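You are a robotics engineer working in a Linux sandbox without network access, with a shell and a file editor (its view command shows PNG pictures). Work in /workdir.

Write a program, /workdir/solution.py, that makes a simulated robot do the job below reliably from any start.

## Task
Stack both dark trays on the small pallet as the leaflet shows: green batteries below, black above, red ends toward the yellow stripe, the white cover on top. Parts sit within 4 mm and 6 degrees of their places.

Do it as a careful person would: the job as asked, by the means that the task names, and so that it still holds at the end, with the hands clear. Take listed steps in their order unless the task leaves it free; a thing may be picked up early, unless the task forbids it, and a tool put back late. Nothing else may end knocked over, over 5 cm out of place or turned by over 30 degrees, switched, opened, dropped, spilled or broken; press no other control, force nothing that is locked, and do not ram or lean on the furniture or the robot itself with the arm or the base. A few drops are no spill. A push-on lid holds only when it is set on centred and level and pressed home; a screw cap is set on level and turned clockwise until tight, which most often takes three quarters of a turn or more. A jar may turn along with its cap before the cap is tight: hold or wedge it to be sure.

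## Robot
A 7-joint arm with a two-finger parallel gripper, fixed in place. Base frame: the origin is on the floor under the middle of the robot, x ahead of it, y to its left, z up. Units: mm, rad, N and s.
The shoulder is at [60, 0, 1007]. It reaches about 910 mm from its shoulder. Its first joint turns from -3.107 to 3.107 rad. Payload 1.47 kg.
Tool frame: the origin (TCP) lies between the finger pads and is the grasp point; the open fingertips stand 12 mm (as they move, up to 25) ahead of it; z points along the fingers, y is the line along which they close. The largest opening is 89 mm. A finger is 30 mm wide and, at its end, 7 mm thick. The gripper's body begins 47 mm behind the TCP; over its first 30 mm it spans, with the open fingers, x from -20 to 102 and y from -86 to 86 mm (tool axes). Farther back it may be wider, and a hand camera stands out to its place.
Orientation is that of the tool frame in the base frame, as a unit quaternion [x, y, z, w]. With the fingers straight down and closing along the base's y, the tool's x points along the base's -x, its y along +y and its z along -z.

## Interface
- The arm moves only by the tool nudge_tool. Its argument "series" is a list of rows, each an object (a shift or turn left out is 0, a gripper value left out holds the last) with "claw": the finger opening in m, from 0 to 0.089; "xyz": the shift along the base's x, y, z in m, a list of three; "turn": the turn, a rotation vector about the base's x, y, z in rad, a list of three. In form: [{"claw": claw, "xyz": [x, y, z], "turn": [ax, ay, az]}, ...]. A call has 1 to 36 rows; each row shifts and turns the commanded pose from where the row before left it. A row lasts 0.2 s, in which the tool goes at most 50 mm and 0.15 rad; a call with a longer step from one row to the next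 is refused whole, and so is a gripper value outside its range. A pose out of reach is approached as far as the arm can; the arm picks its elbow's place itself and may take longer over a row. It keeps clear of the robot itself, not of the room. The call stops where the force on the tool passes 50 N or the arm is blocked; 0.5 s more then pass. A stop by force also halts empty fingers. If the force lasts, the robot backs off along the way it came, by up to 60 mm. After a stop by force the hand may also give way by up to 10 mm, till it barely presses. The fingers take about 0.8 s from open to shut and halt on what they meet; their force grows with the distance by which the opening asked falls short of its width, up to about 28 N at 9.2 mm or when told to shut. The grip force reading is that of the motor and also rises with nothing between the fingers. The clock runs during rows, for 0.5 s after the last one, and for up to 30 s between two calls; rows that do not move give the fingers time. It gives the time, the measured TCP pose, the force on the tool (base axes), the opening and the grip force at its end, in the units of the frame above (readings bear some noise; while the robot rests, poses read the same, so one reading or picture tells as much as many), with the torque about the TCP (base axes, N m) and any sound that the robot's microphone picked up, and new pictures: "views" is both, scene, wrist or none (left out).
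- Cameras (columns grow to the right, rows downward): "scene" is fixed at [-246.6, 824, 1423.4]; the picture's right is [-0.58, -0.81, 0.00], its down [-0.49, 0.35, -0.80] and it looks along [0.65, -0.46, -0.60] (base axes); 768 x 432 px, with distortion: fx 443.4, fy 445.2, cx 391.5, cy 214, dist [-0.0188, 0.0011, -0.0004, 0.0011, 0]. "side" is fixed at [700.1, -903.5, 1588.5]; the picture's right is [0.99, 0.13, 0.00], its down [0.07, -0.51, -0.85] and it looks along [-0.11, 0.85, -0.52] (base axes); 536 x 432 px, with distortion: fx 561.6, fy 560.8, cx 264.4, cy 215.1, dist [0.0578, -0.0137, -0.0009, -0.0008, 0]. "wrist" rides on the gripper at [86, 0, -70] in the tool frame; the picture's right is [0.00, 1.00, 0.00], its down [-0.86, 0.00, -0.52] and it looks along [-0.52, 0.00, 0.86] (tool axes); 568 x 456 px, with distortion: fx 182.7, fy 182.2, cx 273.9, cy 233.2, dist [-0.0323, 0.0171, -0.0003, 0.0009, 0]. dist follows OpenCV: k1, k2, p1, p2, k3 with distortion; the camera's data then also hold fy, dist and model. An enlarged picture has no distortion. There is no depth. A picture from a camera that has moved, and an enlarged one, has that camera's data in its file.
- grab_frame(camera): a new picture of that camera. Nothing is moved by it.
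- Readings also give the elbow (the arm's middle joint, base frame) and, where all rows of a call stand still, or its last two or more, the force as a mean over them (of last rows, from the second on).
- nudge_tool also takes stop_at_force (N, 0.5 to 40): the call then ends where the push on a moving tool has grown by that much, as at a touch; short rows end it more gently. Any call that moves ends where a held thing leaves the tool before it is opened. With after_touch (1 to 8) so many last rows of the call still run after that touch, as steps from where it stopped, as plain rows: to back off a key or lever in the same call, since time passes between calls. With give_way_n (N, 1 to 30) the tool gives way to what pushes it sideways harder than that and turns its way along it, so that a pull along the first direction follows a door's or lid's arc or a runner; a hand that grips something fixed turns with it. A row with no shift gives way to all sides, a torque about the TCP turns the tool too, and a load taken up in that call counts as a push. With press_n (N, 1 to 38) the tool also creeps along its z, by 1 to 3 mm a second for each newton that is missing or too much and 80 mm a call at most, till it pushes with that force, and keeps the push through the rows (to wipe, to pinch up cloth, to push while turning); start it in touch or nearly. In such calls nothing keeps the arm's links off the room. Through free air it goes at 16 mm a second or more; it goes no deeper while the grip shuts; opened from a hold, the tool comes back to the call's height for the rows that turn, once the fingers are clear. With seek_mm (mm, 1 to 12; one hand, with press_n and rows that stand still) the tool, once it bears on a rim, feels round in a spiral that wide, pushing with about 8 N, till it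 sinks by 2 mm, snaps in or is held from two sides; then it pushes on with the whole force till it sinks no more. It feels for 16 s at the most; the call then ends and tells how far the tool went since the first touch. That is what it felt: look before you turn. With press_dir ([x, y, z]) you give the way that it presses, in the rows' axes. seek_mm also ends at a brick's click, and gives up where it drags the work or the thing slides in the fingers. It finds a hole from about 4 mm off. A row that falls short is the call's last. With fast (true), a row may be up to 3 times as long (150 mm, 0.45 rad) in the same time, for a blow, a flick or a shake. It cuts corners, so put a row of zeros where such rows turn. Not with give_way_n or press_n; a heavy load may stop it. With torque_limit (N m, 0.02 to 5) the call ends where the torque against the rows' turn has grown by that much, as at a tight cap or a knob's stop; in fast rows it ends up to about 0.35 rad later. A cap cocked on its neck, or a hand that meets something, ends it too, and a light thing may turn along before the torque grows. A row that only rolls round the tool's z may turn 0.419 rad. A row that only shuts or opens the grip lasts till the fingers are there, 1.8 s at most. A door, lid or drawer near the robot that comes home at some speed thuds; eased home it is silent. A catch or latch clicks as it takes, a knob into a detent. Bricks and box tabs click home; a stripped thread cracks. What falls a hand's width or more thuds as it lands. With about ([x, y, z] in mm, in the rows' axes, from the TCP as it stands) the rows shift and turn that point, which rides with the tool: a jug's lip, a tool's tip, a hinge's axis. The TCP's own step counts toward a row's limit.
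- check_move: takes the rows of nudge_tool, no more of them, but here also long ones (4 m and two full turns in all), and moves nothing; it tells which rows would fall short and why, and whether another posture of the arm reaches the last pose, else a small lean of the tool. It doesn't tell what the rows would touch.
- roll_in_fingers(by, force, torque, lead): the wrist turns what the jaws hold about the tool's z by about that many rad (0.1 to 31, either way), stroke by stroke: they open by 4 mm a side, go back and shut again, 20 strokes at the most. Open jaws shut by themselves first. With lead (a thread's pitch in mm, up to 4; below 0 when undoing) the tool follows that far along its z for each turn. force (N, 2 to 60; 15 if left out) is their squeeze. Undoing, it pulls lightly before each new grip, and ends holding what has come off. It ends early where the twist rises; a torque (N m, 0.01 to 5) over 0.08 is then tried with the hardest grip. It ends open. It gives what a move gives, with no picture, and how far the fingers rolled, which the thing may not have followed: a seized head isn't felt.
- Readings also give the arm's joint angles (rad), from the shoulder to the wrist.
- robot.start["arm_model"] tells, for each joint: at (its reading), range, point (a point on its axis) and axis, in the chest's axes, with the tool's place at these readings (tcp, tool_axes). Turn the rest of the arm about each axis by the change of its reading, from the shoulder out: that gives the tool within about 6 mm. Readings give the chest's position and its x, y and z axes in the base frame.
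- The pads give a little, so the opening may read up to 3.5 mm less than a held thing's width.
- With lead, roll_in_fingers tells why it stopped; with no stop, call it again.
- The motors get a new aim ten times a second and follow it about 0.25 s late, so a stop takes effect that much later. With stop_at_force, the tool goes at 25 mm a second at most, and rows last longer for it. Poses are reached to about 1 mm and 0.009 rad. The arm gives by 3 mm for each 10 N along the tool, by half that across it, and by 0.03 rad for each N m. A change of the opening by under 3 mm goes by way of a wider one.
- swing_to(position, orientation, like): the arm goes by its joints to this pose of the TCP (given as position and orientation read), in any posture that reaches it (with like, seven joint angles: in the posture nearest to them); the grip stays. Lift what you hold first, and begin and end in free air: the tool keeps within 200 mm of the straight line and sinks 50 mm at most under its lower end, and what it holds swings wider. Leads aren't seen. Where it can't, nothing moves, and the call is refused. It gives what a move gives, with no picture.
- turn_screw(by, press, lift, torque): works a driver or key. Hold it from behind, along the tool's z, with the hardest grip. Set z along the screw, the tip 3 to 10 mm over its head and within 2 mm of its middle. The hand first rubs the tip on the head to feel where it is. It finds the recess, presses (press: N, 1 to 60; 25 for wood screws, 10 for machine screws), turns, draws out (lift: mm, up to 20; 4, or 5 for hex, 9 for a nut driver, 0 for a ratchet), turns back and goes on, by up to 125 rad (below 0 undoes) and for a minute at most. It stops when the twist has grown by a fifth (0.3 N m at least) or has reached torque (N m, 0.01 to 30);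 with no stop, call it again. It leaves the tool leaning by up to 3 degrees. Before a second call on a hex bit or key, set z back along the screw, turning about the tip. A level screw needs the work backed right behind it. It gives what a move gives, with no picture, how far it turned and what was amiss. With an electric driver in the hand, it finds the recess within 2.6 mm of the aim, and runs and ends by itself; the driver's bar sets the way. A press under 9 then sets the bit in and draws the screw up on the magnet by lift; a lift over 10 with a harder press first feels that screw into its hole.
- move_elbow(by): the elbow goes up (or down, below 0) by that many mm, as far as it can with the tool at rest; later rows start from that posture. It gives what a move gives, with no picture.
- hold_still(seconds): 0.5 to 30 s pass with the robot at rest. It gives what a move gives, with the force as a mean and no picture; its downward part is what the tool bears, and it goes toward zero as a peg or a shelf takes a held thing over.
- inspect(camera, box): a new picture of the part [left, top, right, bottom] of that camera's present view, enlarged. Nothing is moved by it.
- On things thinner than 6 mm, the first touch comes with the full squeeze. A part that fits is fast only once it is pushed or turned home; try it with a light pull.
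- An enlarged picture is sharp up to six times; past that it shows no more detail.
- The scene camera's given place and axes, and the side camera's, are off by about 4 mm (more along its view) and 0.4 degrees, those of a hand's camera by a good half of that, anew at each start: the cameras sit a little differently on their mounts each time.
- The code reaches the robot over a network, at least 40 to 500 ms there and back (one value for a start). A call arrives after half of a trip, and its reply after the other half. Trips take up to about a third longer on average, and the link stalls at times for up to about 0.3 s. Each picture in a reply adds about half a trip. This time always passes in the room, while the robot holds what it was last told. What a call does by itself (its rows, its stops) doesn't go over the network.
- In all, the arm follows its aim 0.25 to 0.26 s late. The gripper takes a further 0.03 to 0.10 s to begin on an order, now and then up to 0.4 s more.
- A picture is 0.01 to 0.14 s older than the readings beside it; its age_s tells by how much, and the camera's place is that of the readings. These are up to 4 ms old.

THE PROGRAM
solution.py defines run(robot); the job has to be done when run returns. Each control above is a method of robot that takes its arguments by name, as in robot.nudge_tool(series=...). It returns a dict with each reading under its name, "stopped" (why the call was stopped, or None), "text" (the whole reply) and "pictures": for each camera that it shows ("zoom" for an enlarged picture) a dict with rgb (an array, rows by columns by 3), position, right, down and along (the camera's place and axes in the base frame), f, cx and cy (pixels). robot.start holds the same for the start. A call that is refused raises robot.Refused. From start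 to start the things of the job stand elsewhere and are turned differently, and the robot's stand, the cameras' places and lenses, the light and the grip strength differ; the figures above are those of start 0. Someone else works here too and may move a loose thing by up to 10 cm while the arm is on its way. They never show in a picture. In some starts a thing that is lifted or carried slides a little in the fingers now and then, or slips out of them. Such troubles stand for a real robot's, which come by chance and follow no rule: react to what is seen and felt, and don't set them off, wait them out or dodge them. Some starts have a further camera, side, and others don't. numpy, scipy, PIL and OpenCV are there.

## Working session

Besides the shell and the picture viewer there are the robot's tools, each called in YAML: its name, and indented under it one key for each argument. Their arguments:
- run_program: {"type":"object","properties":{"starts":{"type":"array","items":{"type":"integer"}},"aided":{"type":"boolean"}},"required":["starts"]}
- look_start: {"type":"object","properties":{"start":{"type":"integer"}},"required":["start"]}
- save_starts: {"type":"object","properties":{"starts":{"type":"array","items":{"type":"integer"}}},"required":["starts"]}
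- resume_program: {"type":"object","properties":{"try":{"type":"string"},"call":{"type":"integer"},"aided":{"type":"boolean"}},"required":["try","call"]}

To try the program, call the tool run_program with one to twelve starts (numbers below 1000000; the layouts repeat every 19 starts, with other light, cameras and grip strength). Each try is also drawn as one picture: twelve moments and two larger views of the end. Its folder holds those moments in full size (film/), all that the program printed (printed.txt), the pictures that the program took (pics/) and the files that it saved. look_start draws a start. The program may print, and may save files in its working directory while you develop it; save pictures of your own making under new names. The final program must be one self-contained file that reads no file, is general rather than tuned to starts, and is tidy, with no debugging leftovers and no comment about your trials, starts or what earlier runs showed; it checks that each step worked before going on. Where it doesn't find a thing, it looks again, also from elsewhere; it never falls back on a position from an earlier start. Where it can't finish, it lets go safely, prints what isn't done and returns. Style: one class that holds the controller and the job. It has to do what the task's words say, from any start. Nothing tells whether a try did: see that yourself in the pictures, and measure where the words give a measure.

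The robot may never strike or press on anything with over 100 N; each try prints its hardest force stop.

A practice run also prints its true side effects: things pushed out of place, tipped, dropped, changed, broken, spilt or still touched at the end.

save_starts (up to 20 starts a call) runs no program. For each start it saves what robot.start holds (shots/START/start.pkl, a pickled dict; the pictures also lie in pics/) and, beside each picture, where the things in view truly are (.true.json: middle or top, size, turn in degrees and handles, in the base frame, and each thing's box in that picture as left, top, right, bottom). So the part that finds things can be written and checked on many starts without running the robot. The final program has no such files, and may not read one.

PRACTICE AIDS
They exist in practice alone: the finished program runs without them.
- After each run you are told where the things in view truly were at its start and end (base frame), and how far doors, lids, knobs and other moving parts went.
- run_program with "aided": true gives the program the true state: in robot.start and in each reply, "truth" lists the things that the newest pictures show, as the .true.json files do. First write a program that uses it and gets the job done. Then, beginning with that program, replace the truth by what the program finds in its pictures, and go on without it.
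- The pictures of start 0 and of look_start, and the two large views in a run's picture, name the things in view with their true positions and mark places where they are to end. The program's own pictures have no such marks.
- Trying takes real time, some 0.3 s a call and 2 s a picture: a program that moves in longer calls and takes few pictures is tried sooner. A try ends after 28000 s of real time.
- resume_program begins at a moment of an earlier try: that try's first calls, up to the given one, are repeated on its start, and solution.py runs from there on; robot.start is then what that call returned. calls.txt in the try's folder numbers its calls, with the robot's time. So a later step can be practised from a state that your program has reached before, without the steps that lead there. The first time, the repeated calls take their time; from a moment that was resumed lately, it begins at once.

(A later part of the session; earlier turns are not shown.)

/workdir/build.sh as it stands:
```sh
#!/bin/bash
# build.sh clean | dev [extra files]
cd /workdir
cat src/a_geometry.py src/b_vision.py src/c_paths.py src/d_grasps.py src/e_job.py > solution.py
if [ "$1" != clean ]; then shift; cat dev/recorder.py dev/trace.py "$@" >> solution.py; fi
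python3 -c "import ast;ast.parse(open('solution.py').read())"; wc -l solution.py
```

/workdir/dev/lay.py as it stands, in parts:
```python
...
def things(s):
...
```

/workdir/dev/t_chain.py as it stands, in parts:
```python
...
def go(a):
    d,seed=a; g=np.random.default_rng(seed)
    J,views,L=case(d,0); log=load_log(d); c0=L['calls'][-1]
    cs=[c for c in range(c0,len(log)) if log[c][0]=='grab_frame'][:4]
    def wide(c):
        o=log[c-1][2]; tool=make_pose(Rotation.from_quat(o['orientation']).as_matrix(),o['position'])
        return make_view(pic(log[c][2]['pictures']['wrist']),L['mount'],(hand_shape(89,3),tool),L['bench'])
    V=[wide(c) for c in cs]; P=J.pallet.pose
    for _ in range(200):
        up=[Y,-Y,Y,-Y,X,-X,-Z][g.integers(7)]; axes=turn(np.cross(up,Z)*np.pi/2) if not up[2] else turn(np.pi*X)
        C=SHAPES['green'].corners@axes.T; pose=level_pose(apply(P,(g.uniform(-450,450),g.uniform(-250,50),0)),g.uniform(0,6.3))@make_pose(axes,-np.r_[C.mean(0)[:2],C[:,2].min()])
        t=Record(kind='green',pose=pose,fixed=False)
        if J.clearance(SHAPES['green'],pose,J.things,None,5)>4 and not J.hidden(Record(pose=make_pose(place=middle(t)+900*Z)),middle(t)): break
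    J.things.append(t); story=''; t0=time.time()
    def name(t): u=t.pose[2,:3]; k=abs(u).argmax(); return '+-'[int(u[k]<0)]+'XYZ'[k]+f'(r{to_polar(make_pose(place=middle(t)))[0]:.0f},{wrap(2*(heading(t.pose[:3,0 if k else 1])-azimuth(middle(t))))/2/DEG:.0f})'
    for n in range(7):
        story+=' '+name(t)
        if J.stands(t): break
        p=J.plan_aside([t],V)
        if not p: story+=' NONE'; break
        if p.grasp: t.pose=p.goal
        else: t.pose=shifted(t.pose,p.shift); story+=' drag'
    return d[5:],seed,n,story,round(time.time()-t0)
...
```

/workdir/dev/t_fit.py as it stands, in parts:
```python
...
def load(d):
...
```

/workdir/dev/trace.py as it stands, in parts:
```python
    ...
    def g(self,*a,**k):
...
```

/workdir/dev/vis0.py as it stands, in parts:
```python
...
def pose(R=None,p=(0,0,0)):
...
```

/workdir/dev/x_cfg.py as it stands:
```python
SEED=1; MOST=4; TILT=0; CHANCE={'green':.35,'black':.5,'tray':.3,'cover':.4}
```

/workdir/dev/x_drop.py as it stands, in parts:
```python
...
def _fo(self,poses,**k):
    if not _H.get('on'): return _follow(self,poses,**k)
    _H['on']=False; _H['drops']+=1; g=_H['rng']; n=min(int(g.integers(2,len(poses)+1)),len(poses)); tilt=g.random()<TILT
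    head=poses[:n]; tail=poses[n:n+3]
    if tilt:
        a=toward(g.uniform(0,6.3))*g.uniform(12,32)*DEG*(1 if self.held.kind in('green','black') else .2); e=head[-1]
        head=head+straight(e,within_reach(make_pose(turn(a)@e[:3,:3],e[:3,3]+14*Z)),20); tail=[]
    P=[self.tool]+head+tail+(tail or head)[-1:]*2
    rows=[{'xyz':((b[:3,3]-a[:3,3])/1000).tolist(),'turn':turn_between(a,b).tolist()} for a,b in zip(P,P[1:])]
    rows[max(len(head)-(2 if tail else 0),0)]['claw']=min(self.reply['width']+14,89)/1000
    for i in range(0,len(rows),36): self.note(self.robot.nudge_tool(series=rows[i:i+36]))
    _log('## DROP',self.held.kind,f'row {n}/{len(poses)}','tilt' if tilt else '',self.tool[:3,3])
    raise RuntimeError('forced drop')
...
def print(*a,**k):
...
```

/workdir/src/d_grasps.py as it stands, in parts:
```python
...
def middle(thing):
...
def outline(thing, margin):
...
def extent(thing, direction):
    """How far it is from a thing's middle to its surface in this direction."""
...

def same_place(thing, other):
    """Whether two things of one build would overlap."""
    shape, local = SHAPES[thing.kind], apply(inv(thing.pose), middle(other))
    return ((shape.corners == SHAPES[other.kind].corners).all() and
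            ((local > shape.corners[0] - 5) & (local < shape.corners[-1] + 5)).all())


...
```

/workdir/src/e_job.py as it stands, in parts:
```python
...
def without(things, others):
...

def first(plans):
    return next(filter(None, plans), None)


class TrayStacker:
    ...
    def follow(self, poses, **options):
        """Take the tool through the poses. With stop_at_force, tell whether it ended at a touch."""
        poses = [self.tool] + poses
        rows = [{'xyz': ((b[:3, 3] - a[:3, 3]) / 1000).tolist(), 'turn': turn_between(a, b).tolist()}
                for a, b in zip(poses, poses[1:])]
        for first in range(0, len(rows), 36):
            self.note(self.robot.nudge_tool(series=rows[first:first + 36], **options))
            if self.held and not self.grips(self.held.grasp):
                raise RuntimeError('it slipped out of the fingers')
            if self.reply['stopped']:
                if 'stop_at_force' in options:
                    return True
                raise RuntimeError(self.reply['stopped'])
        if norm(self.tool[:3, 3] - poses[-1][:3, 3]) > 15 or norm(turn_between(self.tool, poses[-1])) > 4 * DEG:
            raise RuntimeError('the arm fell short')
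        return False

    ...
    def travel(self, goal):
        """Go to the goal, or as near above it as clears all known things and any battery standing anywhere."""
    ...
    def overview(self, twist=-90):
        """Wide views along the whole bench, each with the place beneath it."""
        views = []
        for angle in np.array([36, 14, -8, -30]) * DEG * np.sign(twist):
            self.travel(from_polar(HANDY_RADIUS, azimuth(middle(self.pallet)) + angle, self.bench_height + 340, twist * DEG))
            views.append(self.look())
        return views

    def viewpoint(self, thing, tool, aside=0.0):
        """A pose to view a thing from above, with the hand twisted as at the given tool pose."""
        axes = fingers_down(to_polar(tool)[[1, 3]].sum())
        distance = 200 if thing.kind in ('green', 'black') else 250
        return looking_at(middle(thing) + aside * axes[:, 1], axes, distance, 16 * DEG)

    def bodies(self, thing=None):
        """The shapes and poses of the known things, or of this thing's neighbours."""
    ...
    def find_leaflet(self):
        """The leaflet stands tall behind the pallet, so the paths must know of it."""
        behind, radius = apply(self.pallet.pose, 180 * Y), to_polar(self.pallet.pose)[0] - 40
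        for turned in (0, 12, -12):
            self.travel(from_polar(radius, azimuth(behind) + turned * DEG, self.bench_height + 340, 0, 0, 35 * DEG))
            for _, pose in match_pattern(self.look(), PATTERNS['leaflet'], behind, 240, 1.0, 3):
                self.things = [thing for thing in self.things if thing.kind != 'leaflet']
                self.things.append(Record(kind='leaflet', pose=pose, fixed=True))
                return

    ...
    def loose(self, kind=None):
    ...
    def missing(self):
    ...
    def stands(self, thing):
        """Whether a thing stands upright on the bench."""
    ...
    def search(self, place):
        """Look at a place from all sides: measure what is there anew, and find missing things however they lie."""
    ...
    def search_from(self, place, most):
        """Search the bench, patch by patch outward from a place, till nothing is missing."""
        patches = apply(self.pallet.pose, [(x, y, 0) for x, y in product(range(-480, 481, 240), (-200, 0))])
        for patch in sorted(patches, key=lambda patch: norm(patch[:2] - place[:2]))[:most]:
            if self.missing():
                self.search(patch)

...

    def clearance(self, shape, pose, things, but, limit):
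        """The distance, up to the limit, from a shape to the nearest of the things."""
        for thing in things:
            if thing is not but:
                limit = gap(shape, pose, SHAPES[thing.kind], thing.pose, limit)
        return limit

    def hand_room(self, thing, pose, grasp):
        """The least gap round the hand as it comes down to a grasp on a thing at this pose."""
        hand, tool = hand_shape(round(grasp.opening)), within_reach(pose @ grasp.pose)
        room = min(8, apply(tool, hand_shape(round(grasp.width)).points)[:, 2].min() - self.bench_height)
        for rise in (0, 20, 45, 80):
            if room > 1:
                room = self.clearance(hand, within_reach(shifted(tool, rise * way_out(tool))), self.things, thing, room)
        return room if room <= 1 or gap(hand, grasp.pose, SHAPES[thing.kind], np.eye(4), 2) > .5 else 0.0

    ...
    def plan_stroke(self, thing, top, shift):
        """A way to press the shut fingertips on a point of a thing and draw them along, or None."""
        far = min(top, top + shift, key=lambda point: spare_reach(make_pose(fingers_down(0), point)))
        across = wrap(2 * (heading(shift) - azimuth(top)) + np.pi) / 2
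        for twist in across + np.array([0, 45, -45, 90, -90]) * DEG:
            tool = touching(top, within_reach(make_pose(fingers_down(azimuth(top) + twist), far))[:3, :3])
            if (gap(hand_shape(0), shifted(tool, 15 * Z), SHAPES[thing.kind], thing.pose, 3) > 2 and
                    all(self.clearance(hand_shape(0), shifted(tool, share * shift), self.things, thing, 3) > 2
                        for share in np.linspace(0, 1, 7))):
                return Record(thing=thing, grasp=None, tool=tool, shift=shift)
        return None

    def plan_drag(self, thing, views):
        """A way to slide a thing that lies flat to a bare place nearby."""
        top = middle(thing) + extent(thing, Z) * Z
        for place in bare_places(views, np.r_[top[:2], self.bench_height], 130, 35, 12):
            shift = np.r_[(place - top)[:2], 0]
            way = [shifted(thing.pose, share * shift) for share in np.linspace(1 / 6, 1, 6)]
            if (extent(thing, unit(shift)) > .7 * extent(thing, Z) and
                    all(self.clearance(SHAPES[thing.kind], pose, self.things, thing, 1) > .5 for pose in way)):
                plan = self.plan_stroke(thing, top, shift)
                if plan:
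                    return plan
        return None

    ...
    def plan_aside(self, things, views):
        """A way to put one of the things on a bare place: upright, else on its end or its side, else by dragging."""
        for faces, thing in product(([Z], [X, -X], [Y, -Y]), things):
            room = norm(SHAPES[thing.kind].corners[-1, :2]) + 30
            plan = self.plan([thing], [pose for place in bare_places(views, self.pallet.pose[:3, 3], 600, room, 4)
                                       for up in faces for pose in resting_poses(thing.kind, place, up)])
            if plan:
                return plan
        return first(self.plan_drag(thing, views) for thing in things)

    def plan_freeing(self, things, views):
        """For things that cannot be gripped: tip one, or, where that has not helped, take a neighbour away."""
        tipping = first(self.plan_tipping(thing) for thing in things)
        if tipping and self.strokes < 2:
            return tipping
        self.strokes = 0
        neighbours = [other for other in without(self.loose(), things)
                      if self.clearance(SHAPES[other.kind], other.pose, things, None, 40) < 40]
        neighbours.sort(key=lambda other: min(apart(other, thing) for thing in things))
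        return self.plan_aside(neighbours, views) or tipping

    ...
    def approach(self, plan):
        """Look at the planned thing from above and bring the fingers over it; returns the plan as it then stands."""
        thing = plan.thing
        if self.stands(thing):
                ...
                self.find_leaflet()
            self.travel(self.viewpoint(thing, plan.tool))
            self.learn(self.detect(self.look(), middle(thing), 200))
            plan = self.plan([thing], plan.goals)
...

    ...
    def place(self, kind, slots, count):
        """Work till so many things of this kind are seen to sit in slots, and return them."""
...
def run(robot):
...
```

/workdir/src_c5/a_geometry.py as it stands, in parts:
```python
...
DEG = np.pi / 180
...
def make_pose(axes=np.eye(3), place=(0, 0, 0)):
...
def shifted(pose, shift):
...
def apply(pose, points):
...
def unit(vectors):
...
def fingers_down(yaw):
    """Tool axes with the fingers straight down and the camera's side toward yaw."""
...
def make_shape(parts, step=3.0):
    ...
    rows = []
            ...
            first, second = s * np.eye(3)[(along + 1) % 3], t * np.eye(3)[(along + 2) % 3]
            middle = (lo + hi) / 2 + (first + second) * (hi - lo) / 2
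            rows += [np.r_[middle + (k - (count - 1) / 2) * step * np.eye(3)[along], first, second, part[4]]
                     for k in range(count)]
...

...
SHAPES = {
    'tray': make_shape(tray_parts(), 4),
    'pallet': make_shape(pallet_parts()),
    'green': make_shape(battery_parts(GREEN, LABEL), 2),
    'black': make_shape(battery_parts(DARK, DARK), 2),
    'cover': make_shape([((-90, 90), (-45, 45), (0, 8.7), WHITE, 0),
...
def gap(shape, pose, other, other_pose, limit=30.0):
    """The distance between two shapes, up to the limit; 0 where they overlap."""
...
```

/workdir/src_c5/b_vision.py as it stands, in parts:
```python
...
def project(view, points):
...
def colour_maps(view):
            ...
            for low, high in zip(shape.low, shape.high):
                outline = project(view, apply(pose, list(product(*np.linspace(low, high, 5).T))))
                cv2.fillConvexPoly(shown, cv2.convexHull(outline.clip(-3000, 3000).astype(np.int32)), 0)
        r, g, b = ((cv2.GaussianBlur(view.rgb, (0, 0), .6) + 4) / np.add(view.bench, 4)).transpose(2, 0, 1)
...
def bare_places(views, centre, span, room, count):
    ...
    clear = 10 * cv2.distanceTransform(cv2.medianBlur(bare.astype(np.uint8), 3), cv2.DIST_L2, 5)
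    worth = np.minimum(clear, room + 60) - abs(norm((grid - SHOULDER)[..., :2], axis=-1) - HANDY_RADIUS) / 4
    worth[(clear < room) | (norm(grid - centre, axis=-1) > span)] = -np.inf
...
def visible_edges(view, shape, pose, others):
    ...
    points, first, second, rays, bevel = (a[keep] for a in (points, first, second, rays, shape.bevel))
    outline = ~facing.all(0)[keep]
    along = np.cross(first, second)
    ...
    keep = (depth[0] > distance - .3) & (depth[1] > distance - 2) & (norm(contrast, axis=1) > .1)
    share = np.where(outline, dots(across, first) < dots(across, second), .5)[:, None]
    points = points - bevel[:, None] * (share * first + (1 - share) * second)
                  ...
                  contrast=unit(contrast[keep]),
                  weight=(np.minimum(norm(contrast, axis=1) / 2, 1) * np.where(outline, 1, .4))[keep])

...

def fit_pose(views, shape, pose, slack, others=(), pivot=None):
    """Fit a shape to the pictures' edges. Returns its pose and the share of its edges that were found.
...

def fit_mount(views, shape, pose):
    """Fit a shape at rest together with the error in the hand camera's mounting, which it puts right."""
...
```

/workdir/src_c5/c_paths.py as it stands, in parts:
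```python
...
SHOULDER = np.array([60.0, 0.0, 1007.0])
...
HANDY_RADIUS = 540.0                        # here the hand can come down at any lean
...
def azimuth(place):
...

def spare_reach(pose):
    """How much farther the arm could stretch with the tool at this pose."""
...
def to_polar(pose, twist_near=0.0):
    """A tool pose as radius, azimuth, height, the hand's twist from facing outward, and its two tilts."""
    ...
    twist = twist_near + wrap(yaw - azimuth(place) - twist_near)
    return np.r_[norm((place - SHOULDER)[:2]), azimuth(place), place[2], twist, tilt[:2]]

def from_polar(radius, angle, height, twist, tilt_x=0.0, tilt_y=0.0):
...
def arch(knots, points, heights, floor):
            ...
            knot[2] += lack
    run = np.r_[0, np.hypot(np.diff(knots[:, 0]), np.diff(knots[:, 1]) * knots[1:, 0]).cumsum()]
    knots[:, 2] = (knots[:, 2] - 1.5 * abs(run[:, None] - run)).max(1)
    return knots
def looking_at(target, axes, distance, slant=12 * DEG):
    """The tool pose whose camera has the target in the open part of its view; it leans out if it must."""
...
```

```bash
cd /workdir; python3 - <<'E'
p='src/c_paths.py'; s=open(p).read()
s=s.replace('''def spare_reach(pose):''','''def radius_of(places):
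    return norm((places - SHOULDER)[..., :2], axis=-1)


def spare_reach(pose):''')
s=s.replace("return np.r_[norm((place - SHOULDER)[:2]), azimuth(place),","return np.r_[radius_of(place), azimuth(place),")
open(p,'w').write(s)
p='src/b_vision.py'; s=open(p).read()
s=s.replace("abs(norm((grid - SHOULDER)[..., :2], axis=-1) - HANDY_RADIUS)","abs(radius_of(grid) - HANDY_RADIUS)")
open(p,'w').write(s)
p='src/e_job.py'; s=open(p).read()
s=s.replace('''        """A way to slide a thing that lies flat to a bare place nearby."""''','''        """A way to slide a thing that lies flat to a bare place nearby, within easy reach or well toward it."""''')
s=s.replace('''            if (extent(thing, unit(shift)) > .7 * extent(thing, Z) and
''','''            if (radius_of(place) < max(radius_of(top) - 40, 700) and
                    extent(thing, unit(shift)) > .7 * extent(thing, Z) and
''')
s=s.replace("to_polar(self.pallet.pose)[0] - 40","radius_of(middle(self.pallet)) - 40")
s=s.replace("far = min(top, top + shift, key=lambda point: spare_reach(make_pose(fingers_down(0), point)))","far = max(top, top + shift, key=radius_of)")
s=s.replace("things, None, 40) < 40]","things, None, 60) < 60]")
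open(p,'w').write(s)
p='dev/t_chain.py'; s=open(p).read()
s=s.replace("p=J.plan_aside([t],V)\n","p=J.plan_aside([t],V) or J.plan_freeing([t],V)\n        if p and p.thing is not t: p.thing.pose=p.goal if p.grasp else shifted(p.thing.pose,p.shift); story+=' moved '+p.thing.kind; continue\n")
open(p,'w').write(s)
E
export OMP_NUM_THREADS=1; python3 - <<'E'
import sys; sys.path.insert(0,'dev')
from t_chain import *
print(go(('runs/015_start23',505)))
E
sed -i 's/g.uniform(-450,450),g.uniform(-250,50)/g.uniform(-450,450),g.uniform(-250,120)/; s/100\*i+s/100*i+s+20/' dev/t_chain.py;  time timeout 540 python3 dev/t_chain.py 14 013_start20 013_start27 013_start34 015_start21 015_start22 015_start23 015_start28 015_start36
```

```text
('015_start23', 505, 4, ' +Y(r805,85) moved black +Y(r805,85) drag +Y(r685,85) -X(r540,47) +Z(r584,-80)', 12)
013_start27 120 3  -Y(r697,-15) -Y(r649,53) -X(r649,-37) +Z(r649,83) 11
013_start27 121 3  -Y(r642,-22) -Y(r716,-41) +X(r649,53) +Z(r649,83) 11
013_start27 130 3  -Y(r603,-8) -Y(r649,53) -X(r649,-37) +Z(r649,83) 10
013_start27 132 3  -Z(r633,14) drag -Z(r539,14) +X(r577,-33) +Z(r716,-41) 9
013_start34 221 3  +Y(r669,48) +Y(r492,5) -X(r492,-85) +Z(r738,31) 12
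013_start34 223 3  -Y(r705,10) -Y(r492,5) -X(r738,-59) +Z(r492,-85) 9
013_start34 228 3  +Y(r742,4) +Y(r492,5) -X(r492,-85) +Z(r738,31) 7
013_start34 233 3  +Y(r643,-20) +Y(r492,5) +X(r738,-59) +Z(r492,-85) 8
015_start21 322 3  -Y(r873,48) drag -Y(r767,43) +X(r601,48) +Z(r674,-86) 8
015_start21 323 0  -X(r870,-22) NONE 4
015_start21 324 4  +Y(r932,82) drag +Y(r806,80) drag +Y(r733,78) +X(r674,-56) +Z(r674,-86) 12
015_start21 326 3  +Y(r857,48) drag +Y(r776,41) +X(r674,-56) +Z(r674,-86) 6
015_start21 327 0  +X(r802,9) NONE 4
015_start21 330 4  -Y(r857,85) drag -Y(r744,82) -Y(r536,-7) +X(r623,40) +Z(r674,-86) 12
015_start22 420 3  -Y(r564,66) -Y(r683,-44) +X(r758,49) +Z(r683,-74) 9
015_start22 431 3  +Y(r810,76) drag +Y(r680,75) -X(r758,49) +Z(r683,-74) 6
015_start23 522 4  +Y(r814,64) moved black +Y(r814,64) drag +Y(r694,63) +X(r584,-50) +Z(r584,-80) 13
015_start23 528 3  +Y(r605,12) +Y(r484,5) +X(r584,-50) +Z(r484,-85) 10
015_start23 530 5  +Y(r866,-80) drag +Y(r798,-82) moved black +Y(r798,-82) drag +Y(r696,-76) +X(r584,-50) +Z(r584,-80) 20
015_start23 531 4  -Y(r786,-75) moved black -Y(r786,-75) drag -Y(r667,-71) -X(r584,-50) +Z(r584,-80) 15
015_start28 620 3  +Y(r678,-14) +Y(r685,-36) -X(r685,54) +Z(r685,84) 9
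015_start28 623 3  +Y(r708,6) +Y(r685,-36) -X(r685,54) +Z(r685,84) 8
015_start28 632 3  +Y(r666,-7) +Y(r685,-36) +X(r763,-68) +Z(r685,84) 8
015_start36 730 3  -Y(r630,-12) -Y(r541,6) -X(r541,45) +Z(r541,-45) 7
[ 2 27 61 17  4  1]
real	4m45.055s
user	9m7.290s
sys	0m9.902s
```

```bash
cd /workdir; ./build.sh clean; python3 -m pyflakes solution.py 2>&1 | head; awk 'length>120{print FILENAME":"FNR": "$0}' src/*.py; python3 - <<'E'
import ast,re
s=open('solution.py').read(); t=ast.parse(s)
names=set()
for n in ast.walk(t):
    if isinstance(n,(ast.FunctionDef,ast.ClassDef)): names.add(n.name)
    if isinstance(n,ast.Name) and isinstance(n.ctx,ast.Store): names.add(n.id)
    if isinstance(n,ast.alias): names.add(n.asname or n.name)
    if isinstance(n,ast.arg): names.add(n.arg)
print([n for n in names if len(re.findall(r'\b'+n+r'\b',s))<2])
for f in ast.walk(t):
    if isinstance(f,ast.FunctionDef):
        st={n.id for n in ast.walk(f) if isinstance(n,ast.Name) and isinstance(n.ctx,ast.Store)}|{a.arg for a in f.args.args}
        ld={n.id for n in ast.walk(f) if isinstance(n,ast.Name) and isinstance(n.ctx,ast.Load)}
        if st-ld-{'_'}: print(f.name,st-ld)
tops={n.name for n in t.body if isinstance(n,ast.FunctionDef)}
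for f in ast.walk(t):
    if isinstance(f,ast.FunctionDef):
        st={n.id for n in ast.walk(f) if isinstance(n,ast.Name) and isinstance(n.ctx,ast.Store)}|{a.arg for a in f.args.args}
        if st&tops: print('shadow',f.name,st&tops)
E
```

```text
1556 solution.py
python3.13: No module named pyflakes
src/e_job.py:175:             self.travel(from_polar(HANDY_RADIUS, azimuth(middle(self.pallet)) + angle, self.bench_height + 340, twist * DEG))
src/e_job.py:494:         guesses = [(shifted(thing.pose, slid * down), np.r_[shift, 1.5, max(shift, 4), np.multiply((2, swing, 1), DEG)], doubt)
['__init__']
viewpoint {'self'}
clearance {'self'}
shadow make_shape {'middle', 'first'}
shadow colour_maps {'outline'}
shadow visible_edges {'first', 'outline'}
shadow fit_pose {'slack'}
shadow arch {'run'}
shadow follow {'first'}
shadow search_from {'patch'}
```

```bash
cd /workdir; python3 - <<'E'
import pickle,glob
S=set()
for f in glob.glob('shots/*/start.pkl')+glob.glob('runs/014*/log.pkl'):
    o=pickle.load(open(f,'rb')); o=o[0][2] if isinstance(o,list) else o
    S.add((tuple(round(x) for x in o['chest position']),tuple(round(x) for x in o['arm_model'][0]['point']) if isinstance(o['arm_model'],list) else str(o['arm_model'])[:80]))
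print(len(S)); print(list(S)[:6]); print(len(glob.glob('shots/*')))
E
```

```text
29
[((0, 0, 1007), "{'at': [0.9046, -0.34907, 0.01501, 2.09021, 0.00524, 1.40045, -2.22355], 'range'"), ((0, 0, 1007), "{'at': [1.22993, -0.76986, -0.70773, 2.17224, -0.46984, 1.60047, -2.47767], 'ran"), ((0, 0, 1007), "{'at': [1.42419, -1.01927, -0.81751, 2.12424, -0.69028, 1.79298, -2.40646], 'ran"), ((0, 0, 1007), "{'at': [1.36188, -0.71803, -0.99397, 1.91201, -0.58695, 1.65684, -2.69531], 'ran"), ((0, 0, 1007), "{'at': [1.30586, -0.82188, -0.77946, 2.22512, -0.54053, 1.5701, -2.42705], 'rang"), ((0, 0, 1007), "{'at': [1.73276, -0.30788, 0.0089, 2.22058, 0.00279, 1.22889, -1.40132], 'range'")]
19
```

```bash
cd /workdir; python3 - <<'E'
import re
def edit(p,*pairs):
    s=open(p).read()
    for a,b in pairs:
        assert a in s,(p,a); s=s.replace(a,b)
    open(p,'w').write(s)
edit('src/a_geometry.py',("            middle = (lo + hi) / 2","            centre = (lo + hi) / 2"),("np.r_[middle + (k","np.r_[centre + (k"))
edit('src/b_vision.py',
 ("                outline = project(view, apply(pose, list(","                pixels = project(view, apply(pose, list("),
 ("cv2.convexHull(outline.clip","cv2.convexHull(pixels.clip"),
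 ("    outline = ~facing.all(0)[keep]","    contour = ~facing.all(0)[keep]"),
 ("np.where(outline, dots","np.where(contour, dots"),("np.where(outline, 1, .4)","np.where(contour, 1, .4)"))
s=open('src/b_vision.py').read(); a=s.index('def fit_pose'); b=s.index('def fit_mount')
s=s[:a]+re.sub(r'\bslack\b','leeway',s[a:b])+s[b:]; open('src/b_vision.py','w').write(s)
edit('src/c_paths.py',("    run = np.r_[0,","    way = np.r_[0,"),("abs(run[:, None] - run)","abs(way[:, None] - way)"))
edit('src/e_job.py',
 ("def first(plans):","def first_of(plans):"),("return first(self","return first_of(self"),("= first(self","= first_of(self"),
 ("for first in range(0, len(rows), 36):","for start in range(0, len(rows), 36):"),("rows[first:first + 36]","rows[start:start + 36]"),
 ('''        patches = apply(self.pallet.pose, [(x, y, 0) for x, y in product(range(-480, 481, 240), (-200, 0))])
        for patch in sorted(patches, key=lambda patch: norm(patch[:2] - place[:2]))[:most]:
            if self.missing():
                self.search(patch)''','''        spots = apply(self.pallet.pose, [(x, y, 0) for x, y in product(range(-480, 481, 240), (-200, 0))])
        for spot in sorted(spots, key=lambda spot: norm(spot[:2] - place[:2]))[:most]:
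            if self.missing():
                self.search(spot)'''),
 ("Search the bench, patch by patch outward","Search the bench, spot by spot outward"),
 ('''        views = []
        for angle in np.array([36, 14, -8, -30]) * DEG * np.sign(twist):
            self.travel(from_polar(HANDY_RADIUS, azimuth(middle(self.pallet)) + angle, self.bench_height + 340, twist * DEG))''',
  '''        views = []
        for angle in azimuth(middle(self.pallet)) + np.array([36, 14, -8, -30]) * DEG * np.sign(twist):
            self.travel(from_polar(HANDY_RADIUS, angle, self.bench_height + 340, twist * DEG))'''),
 ('"""Wide views along the whole bench, each with the place beneath it."""','"""Wide views along the whole bench."""'),
 ('''        guesses = [(shifted(thing.pose, slid * down), np.r_[shift, 1.5, max(shift, 4), np.multiply((2, swing, 1), DEG)], doubt)
                   for slid, shift, swing, doubt in ((0, 2, 4, 0), (6, 2, 5, .02), (12, 2, 5, .02), (18, 2, 5, .02),
                                                     (6, 12, 15, .06))]
''','''        guesses = [(shifted(thing.pose, slid * down), np.r_[shift, 1.5, max(shift, 4), 2 * DEG, swing * DEG, DEG], doubt)
                   for slid, shift, swing, doubt in SLIDES]
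'''.replace("        guesses = [(shifted(thing.pose, slid * down), np.r_[shift, 1.5, max(shift, 4), 2 * DEG, swing * DEG, DEG], doubt)\n                   for slid, shift, swing, doubt in SLIDES]\n",
'''        guesses = [(shifted(thing.pose, 6 * down), np.r_[12, 1.5, 12, 2 * DEG, 15 * DEG, DEG], .06)]
        guesses += [(shifted(thing.pose, slid * down), np.r_[2, 1.5, 4, 2 * DEG, 5 * DEG, DEG], .02 * (slid > 0))
                    for slid in (0, 6, 12, 18)]
''')),
 ('''    def viewpoint(self, thing, tool, aside=0.0):
        """A pose to view a thing from above, with the hand twisted as at the given tool pose."""
        axes = fingers_down(to_polar(tool)[[1, 3]].sum())
        distance = 200 if thing.kind in ('green', 'black') else 250
        return looking_at(middle(thing) + aside * axes[:, 1], axes, distance, 16 * DEG)

''',''),("self.viewpoint(","viewpoint("),
 ('''    def clearance(self, shape, pose, things, but, limit):
        """The distance, up to the limit, from a shape to the nearest of the things."""
        for thing in things:
            if thing is not but:
                limit = gap(shape, pose, SHAPES[thing.kind], thing.pose, limit)
        return limit

''',''),("self.clearance(","clearance("))
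edit('src/d_grasps.py',('''def same_place(thing, other):''','''def clearance(shape, pose, things, but, limit):
    """The distance, up to the limit, from a shape to the nearest of the things but one."""
    for thing in things:
        if thing is not but:
            limit = gap(shape, pose, SHAPES[thing.kind], thing.pose, limit)
    return limit


def viewpoint(thing, tool, aside=0.0):
    """A tool pose from which to view a thing from above, with the hand twisted as at the given one."""
    axes = fingers_down(to_polar(tool)[[1, 3]].sum())
    distance = 200 if thing.kind in ('green', 'black') else 250
    return looking_at(middle(thing) + aside * axes[:, 1], axes, distance, 16 * DEG)


def same_place(thing, other):'''))
E
sed -i 's/J.clearance(/clearance(/' dev/t_chain.py; ./build.sh clean; awk 'length>120{print FILENAME":"FNR": "$0}' src/*.py; sed -n '/choosing what to do/,$p' src/e_job.py | head -150
```

```text
1558 solution.py
    # ------------------------------------------------------------ choosing what to do

    def hand_room(self, thing, pose, grasp):
        """The least gap round the hand as it comes down to a grasp on a thing at this pose."""
        hand, tool = hand_shape(round(grasp.opening)), within_reach(pose @ grasp.pose)
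        room = min(8, apply(tool, hand_shape(round(grasp.width)).points)[:, 2].min() - self.bench_height)
        for rise in (0, 20, 45, 80):
            if room > 1:
                room = clearance(hand, within_reach(shifted(tool, rise * way_out(tool))), self.things, thing, room)
        return room if room <= 1 or gap(hand, grasp.pose, SHAPES[thing.kind], np.eye(4), 2) > .5 else 0.0

    def grasp_options(self, thing):
        """The grasps that the arm can reach on a thing; the things nearest to the pallet are the cheapest."""
        for grasp in GRASPS[thing.kind]:
            exact = thing.pose @ grasp.pose
            if thing.pose[2, :3] @ grasp.up > .5 and -exact[2, 2] > STEEPEST:
                tool = within_reach(exact)
                askew = norm(turn_between(exact, tool))
                if askew <= grasp.give and can_hold(tool):
                    cost = grasp.cost + 20 * askew + strain(tool) + apart(thing, self.pallet) / 200
                    cost += sum(grasp is other for other in self.tried_grasps)
                    yield Record(thing=thing, grasp=grasp, tool=tool, cost=cost)

    def plan(self, things, goals):
        """The best way to bring one of the things to one of the goals, or None."""
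        best, options = None, [option for thing in things for option in self.grasp_options(thing)]
        for option in sorted(options, key=lambda option: option.cost):
            if best and option.cost >= best.cost:
                break
            thing, grasp = option.thing, option.grasp
            ends = [(strain(goal @ grasp.pose), goal) for goal in goals if can_hold(goal @ grasp.pose)]
            room = self.hand_room(thing, thing.pose, grasp) if ends else 0
            for cost, goal in sorted(ends, key=lambda end: end[0])[:12 if room > 1 else 0]:
                if (can_carry(option.tool, goal @ grasp.pose) and self.hand_room(thing, goal, grasp) > 1 and
                        clearance(SHAPES[thing.kind], goal, self.loose(), thing, 3) > 2):
                    option.cost, option.goal, option.goals = option.cost + cost + (8 - room) / 2, goal, goals
                    best = option if not best or option.cost < best.cost else best
                    break
        return best

    def plan_stroke(self, thing, top, shift):
        """A way to press the shut fingertips on a point of a thing and draw them along, or None."""
        far = max(top, top + shift, key=radius_of)
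        across = wrap(2 * (heading(shift) - azimuth(top)) + np.pi) / 2
        for twist in across + np.array([0, 45, -45, 90, -90]) * DEG:
            tool = touching(top, within_reach(make_pose(fingers_down(azimuth(top) + twist), far))[:3, :3])
            if (gap(hand_shape(0), shifted(tool, 15 * Z), SHAPES[thing.kind], thing.pose, 3) > 2 and
                    all(clearance(hand_shape(0), shifted(tool, share * shift), self.things, thing, 3) > 2
                        for share in np.linspace(0, 1, 7))):
                return Record(thing=thing, grasp=None, tool=tool, shift=shift)
        return None

    def plan_drag(self, thing, views):
        """A way to slide a thing that lies flat to a bare place nearby, within easy reach or well toward it."""
        top = middle(thing) + extent(thing, Z) * Z
        for place in bare_places(views, np.r_[top[:2], self.bench_height], 130, 35, 12):
            shift = np.r_[(place - top)[:2], 0]
            way = [shifted(thing.pose, share * shift) for share in np.linspace(1 / 6, 1, 6)]
            if (radius_of(place) < max(radius_of(top) - 40, 700) and
                    extent(thing, unit(shift)) > .7 * extent(thing, Z) and
                    all(clearance(SHAPES[thing.kind], pose, self.things, thing, 1) > .5 for pose in way)):
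                plan = self.plan_stroke(thing, top, shift)
                if plan:
                    return plan
        return None

    def plan_tipping(self, thing):
        """A way to draw the top of a leaning thing toward its foot, so that it comes to stand or to lie flat."""
        if abs(thing.pose[2, :3]).max() > np.cos(6 * DEG):
            return None
        points = apply(thing.pose, SHAPES[thing.kind].points)
        top, foot = farthest(points, Z), farthest(points, -Z)
        axis = min(thing.pose[:3, :3].T, key=lambda axis: abs(axis[2]))
        way = unit(np.cross(axis, Z))
        return self.plan_stroke(thing, top, 30 * np.sign(way @ (foot - top)) * way)

    def plan_aside(self, things, views):
        """A way to put one of the things on a bare place: upright, else on its end or its side, else by dragging."""
        for faces, thing in product(([Z], [X, -X], [Y, -Y]), things):
            room = norm(SHAPES[thing.kind].corners[-1, :2]) + 30
            plan = self.plan([thing], [pose for place in bare_places(views, self.pallet.pose[:3, 3], 600, room, 4)
                                       for up in faces for pose in resting_poses(thing.kind, place, up)])
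            if plan:
                return plan
        return first_of(self.plan_drag(thing, views) for thing in things)

    def plan_freeing(self, things, views):
        """For things that cannot be gripped: tip one, or, where that has not helped, take a neighbour away."""
        tipping = first_of(self.plan_tipping(thing) for thing in things)
        if tipping and self.strokes < 2:
            return tipping
        self.strokes = 0
        neighbours = [other for other in without(self.loose(), things)
                      if clearance(SHAPES[other.kind], other.pose, things, None, 60) < 60]
        neighbours.sort(key=lambda other: min(apart(other, thing) for thing in things))
        return self.plan_aside(neighbours, views) or tipping

    def next_move(self, kind, slots, seated):
        """Fallen things go first. What cannot go straight into a slot goes aside."""
        waiting = without(self.loose(), seated)
        things = [thing for thing in waiting if not self.stands(thing)] or without(self.loose(kind), seated)
        for goals in slots:
            plan = self.plan([thing for thing in things if thing.kind == kind], goals)
            if plan or not things:
                return plan
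        views = self.overview()
        return self.plan_aside(things, views) or self.plan_freeing(things, views)

    # ------------------------------------------------------------ handling

    def approach(self, plan):
        """Look at the planned thing from above and bring the fingers over it; returns the plan as it then stands."""
        thing = plan.thing
        if self.stands(thing):
            leaflets = [other for other in self.things if other.kind == 'leaflet']
            if clearance(hand_shape(WIDE_OPEN), plan.tool, leaflets, None, 90) < 90:
                self.find_leaflet()
            self.travel(viewpoint(thing, plan.tool))
            self.learn(self.detect(self.look(), middle(thing), 200))
            plan = self.plan([thing], plan.goals)
            if not plan:
                raise RuntimeError('there is no longer room to grip it')
        above = shifted(plan.tool, 50 * way_out(plan.tool))
        self.travel(above)
        self.set_opening(plan.grasp.opening)
        if self.creep(above):
            raise RuntimeError('something is in the way')
        return plan

    def pick(self, plan):
        thing, grasp, supposed = plan.thing, plan.grasp, middle(plan.thing)
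        support = self.measure(thing, [self.look_at(outline(thing, 10))], slack(5, .5, 0, 3))
        if support < SUPPORT[thing.kind] or norm(middle(thing) - supposed) > 9:
            raise RuntimeError('it is no longer where it was seen')
        tool = within_reach(thing.pose @ grasp.pose)
        self.settle(shifted(tool, 36 * way_out(tool)))
        if self.creep(tool, 3) and norm(self.tool[:3, 3] - tool[:3, 3]) > 4:
            raise RuntimeError('the fingers landed on something')
        self.set_opening(0)
        if not self.grips(grasp):
            raise RuntimeError('the fingers did not close on it')
        thing.grasp, thing.grip, thing.taken_at = grasp, inv(grasp.pose), self.tool
        self.held = thing
        self.move(shifted(self.tool, 20 * Z), 7)

    def see_grip(self):
        """See how the held thing sits in the fingers; it may have slid down or swung between them."""
        thing, closing, down = self.held, self.tool[:3, 1], -way_out(self.tool)
        thing.pose = self.tool @ thing.grip
        pivot = make_pose(np.c_[np.cross(closing, down), closing, down], apply(self.tool, 15 * Z))
```

```bash
cd /workdir; python3 - <<'E'
p='src/e_job.py'; s=open(p).read()
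a=s.index('    def next_move('); b=s.index('    # ------------------------------------------------------------ handling')
s=s[:a]+'''    def plan_any(self, things, kind, slots):
        """A move that brings one of the things on. What cannot go straight into a slot goes aside."""
        plan = first_of(self.plan([thing for thing in things if thing.kind == kind], goals) for goals in slots)
        if plan:
            return plan
        views = self.overview()
        return self.plan_aside(things, views) or self.plan_freeing(things, views)

    def next_move(self, kind, slots, seated):
        """Fallen things go first, then those of this kind that stand on the bench."""
        fallen = [thing for thing in without(self.loose(), seated) if not self.stands(thing)]
        standing = [thing for thing in self.loose(kind) if self.stands(thing)]
        return first_of(self.plan_any(things, kind, slots) for things in (fallen, standing) if things)

'''+s[b:]
open(p,'w').write(s)
p='dev/x_drop.py'; s=open(p).read()
s=s.replace("tilt=g.random()<TILT\n","tilt=g.random()<TILT\n    if g.random()<LATE: n=max(len(poses)-int(g.integers(1,8)),2)\n")
open(p,'w').write(s)
E
echo "SEED=2; MOST=4; TILT=.15; LATE=.85; CHANCE={'green':.45,'black':.6,'tray':.3,'cover':.5}" > dev/x_cfg.py; ./build.sh dev dev/x_cfg.py dev/x_drop.py
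```

```text
1669 solution.py
```

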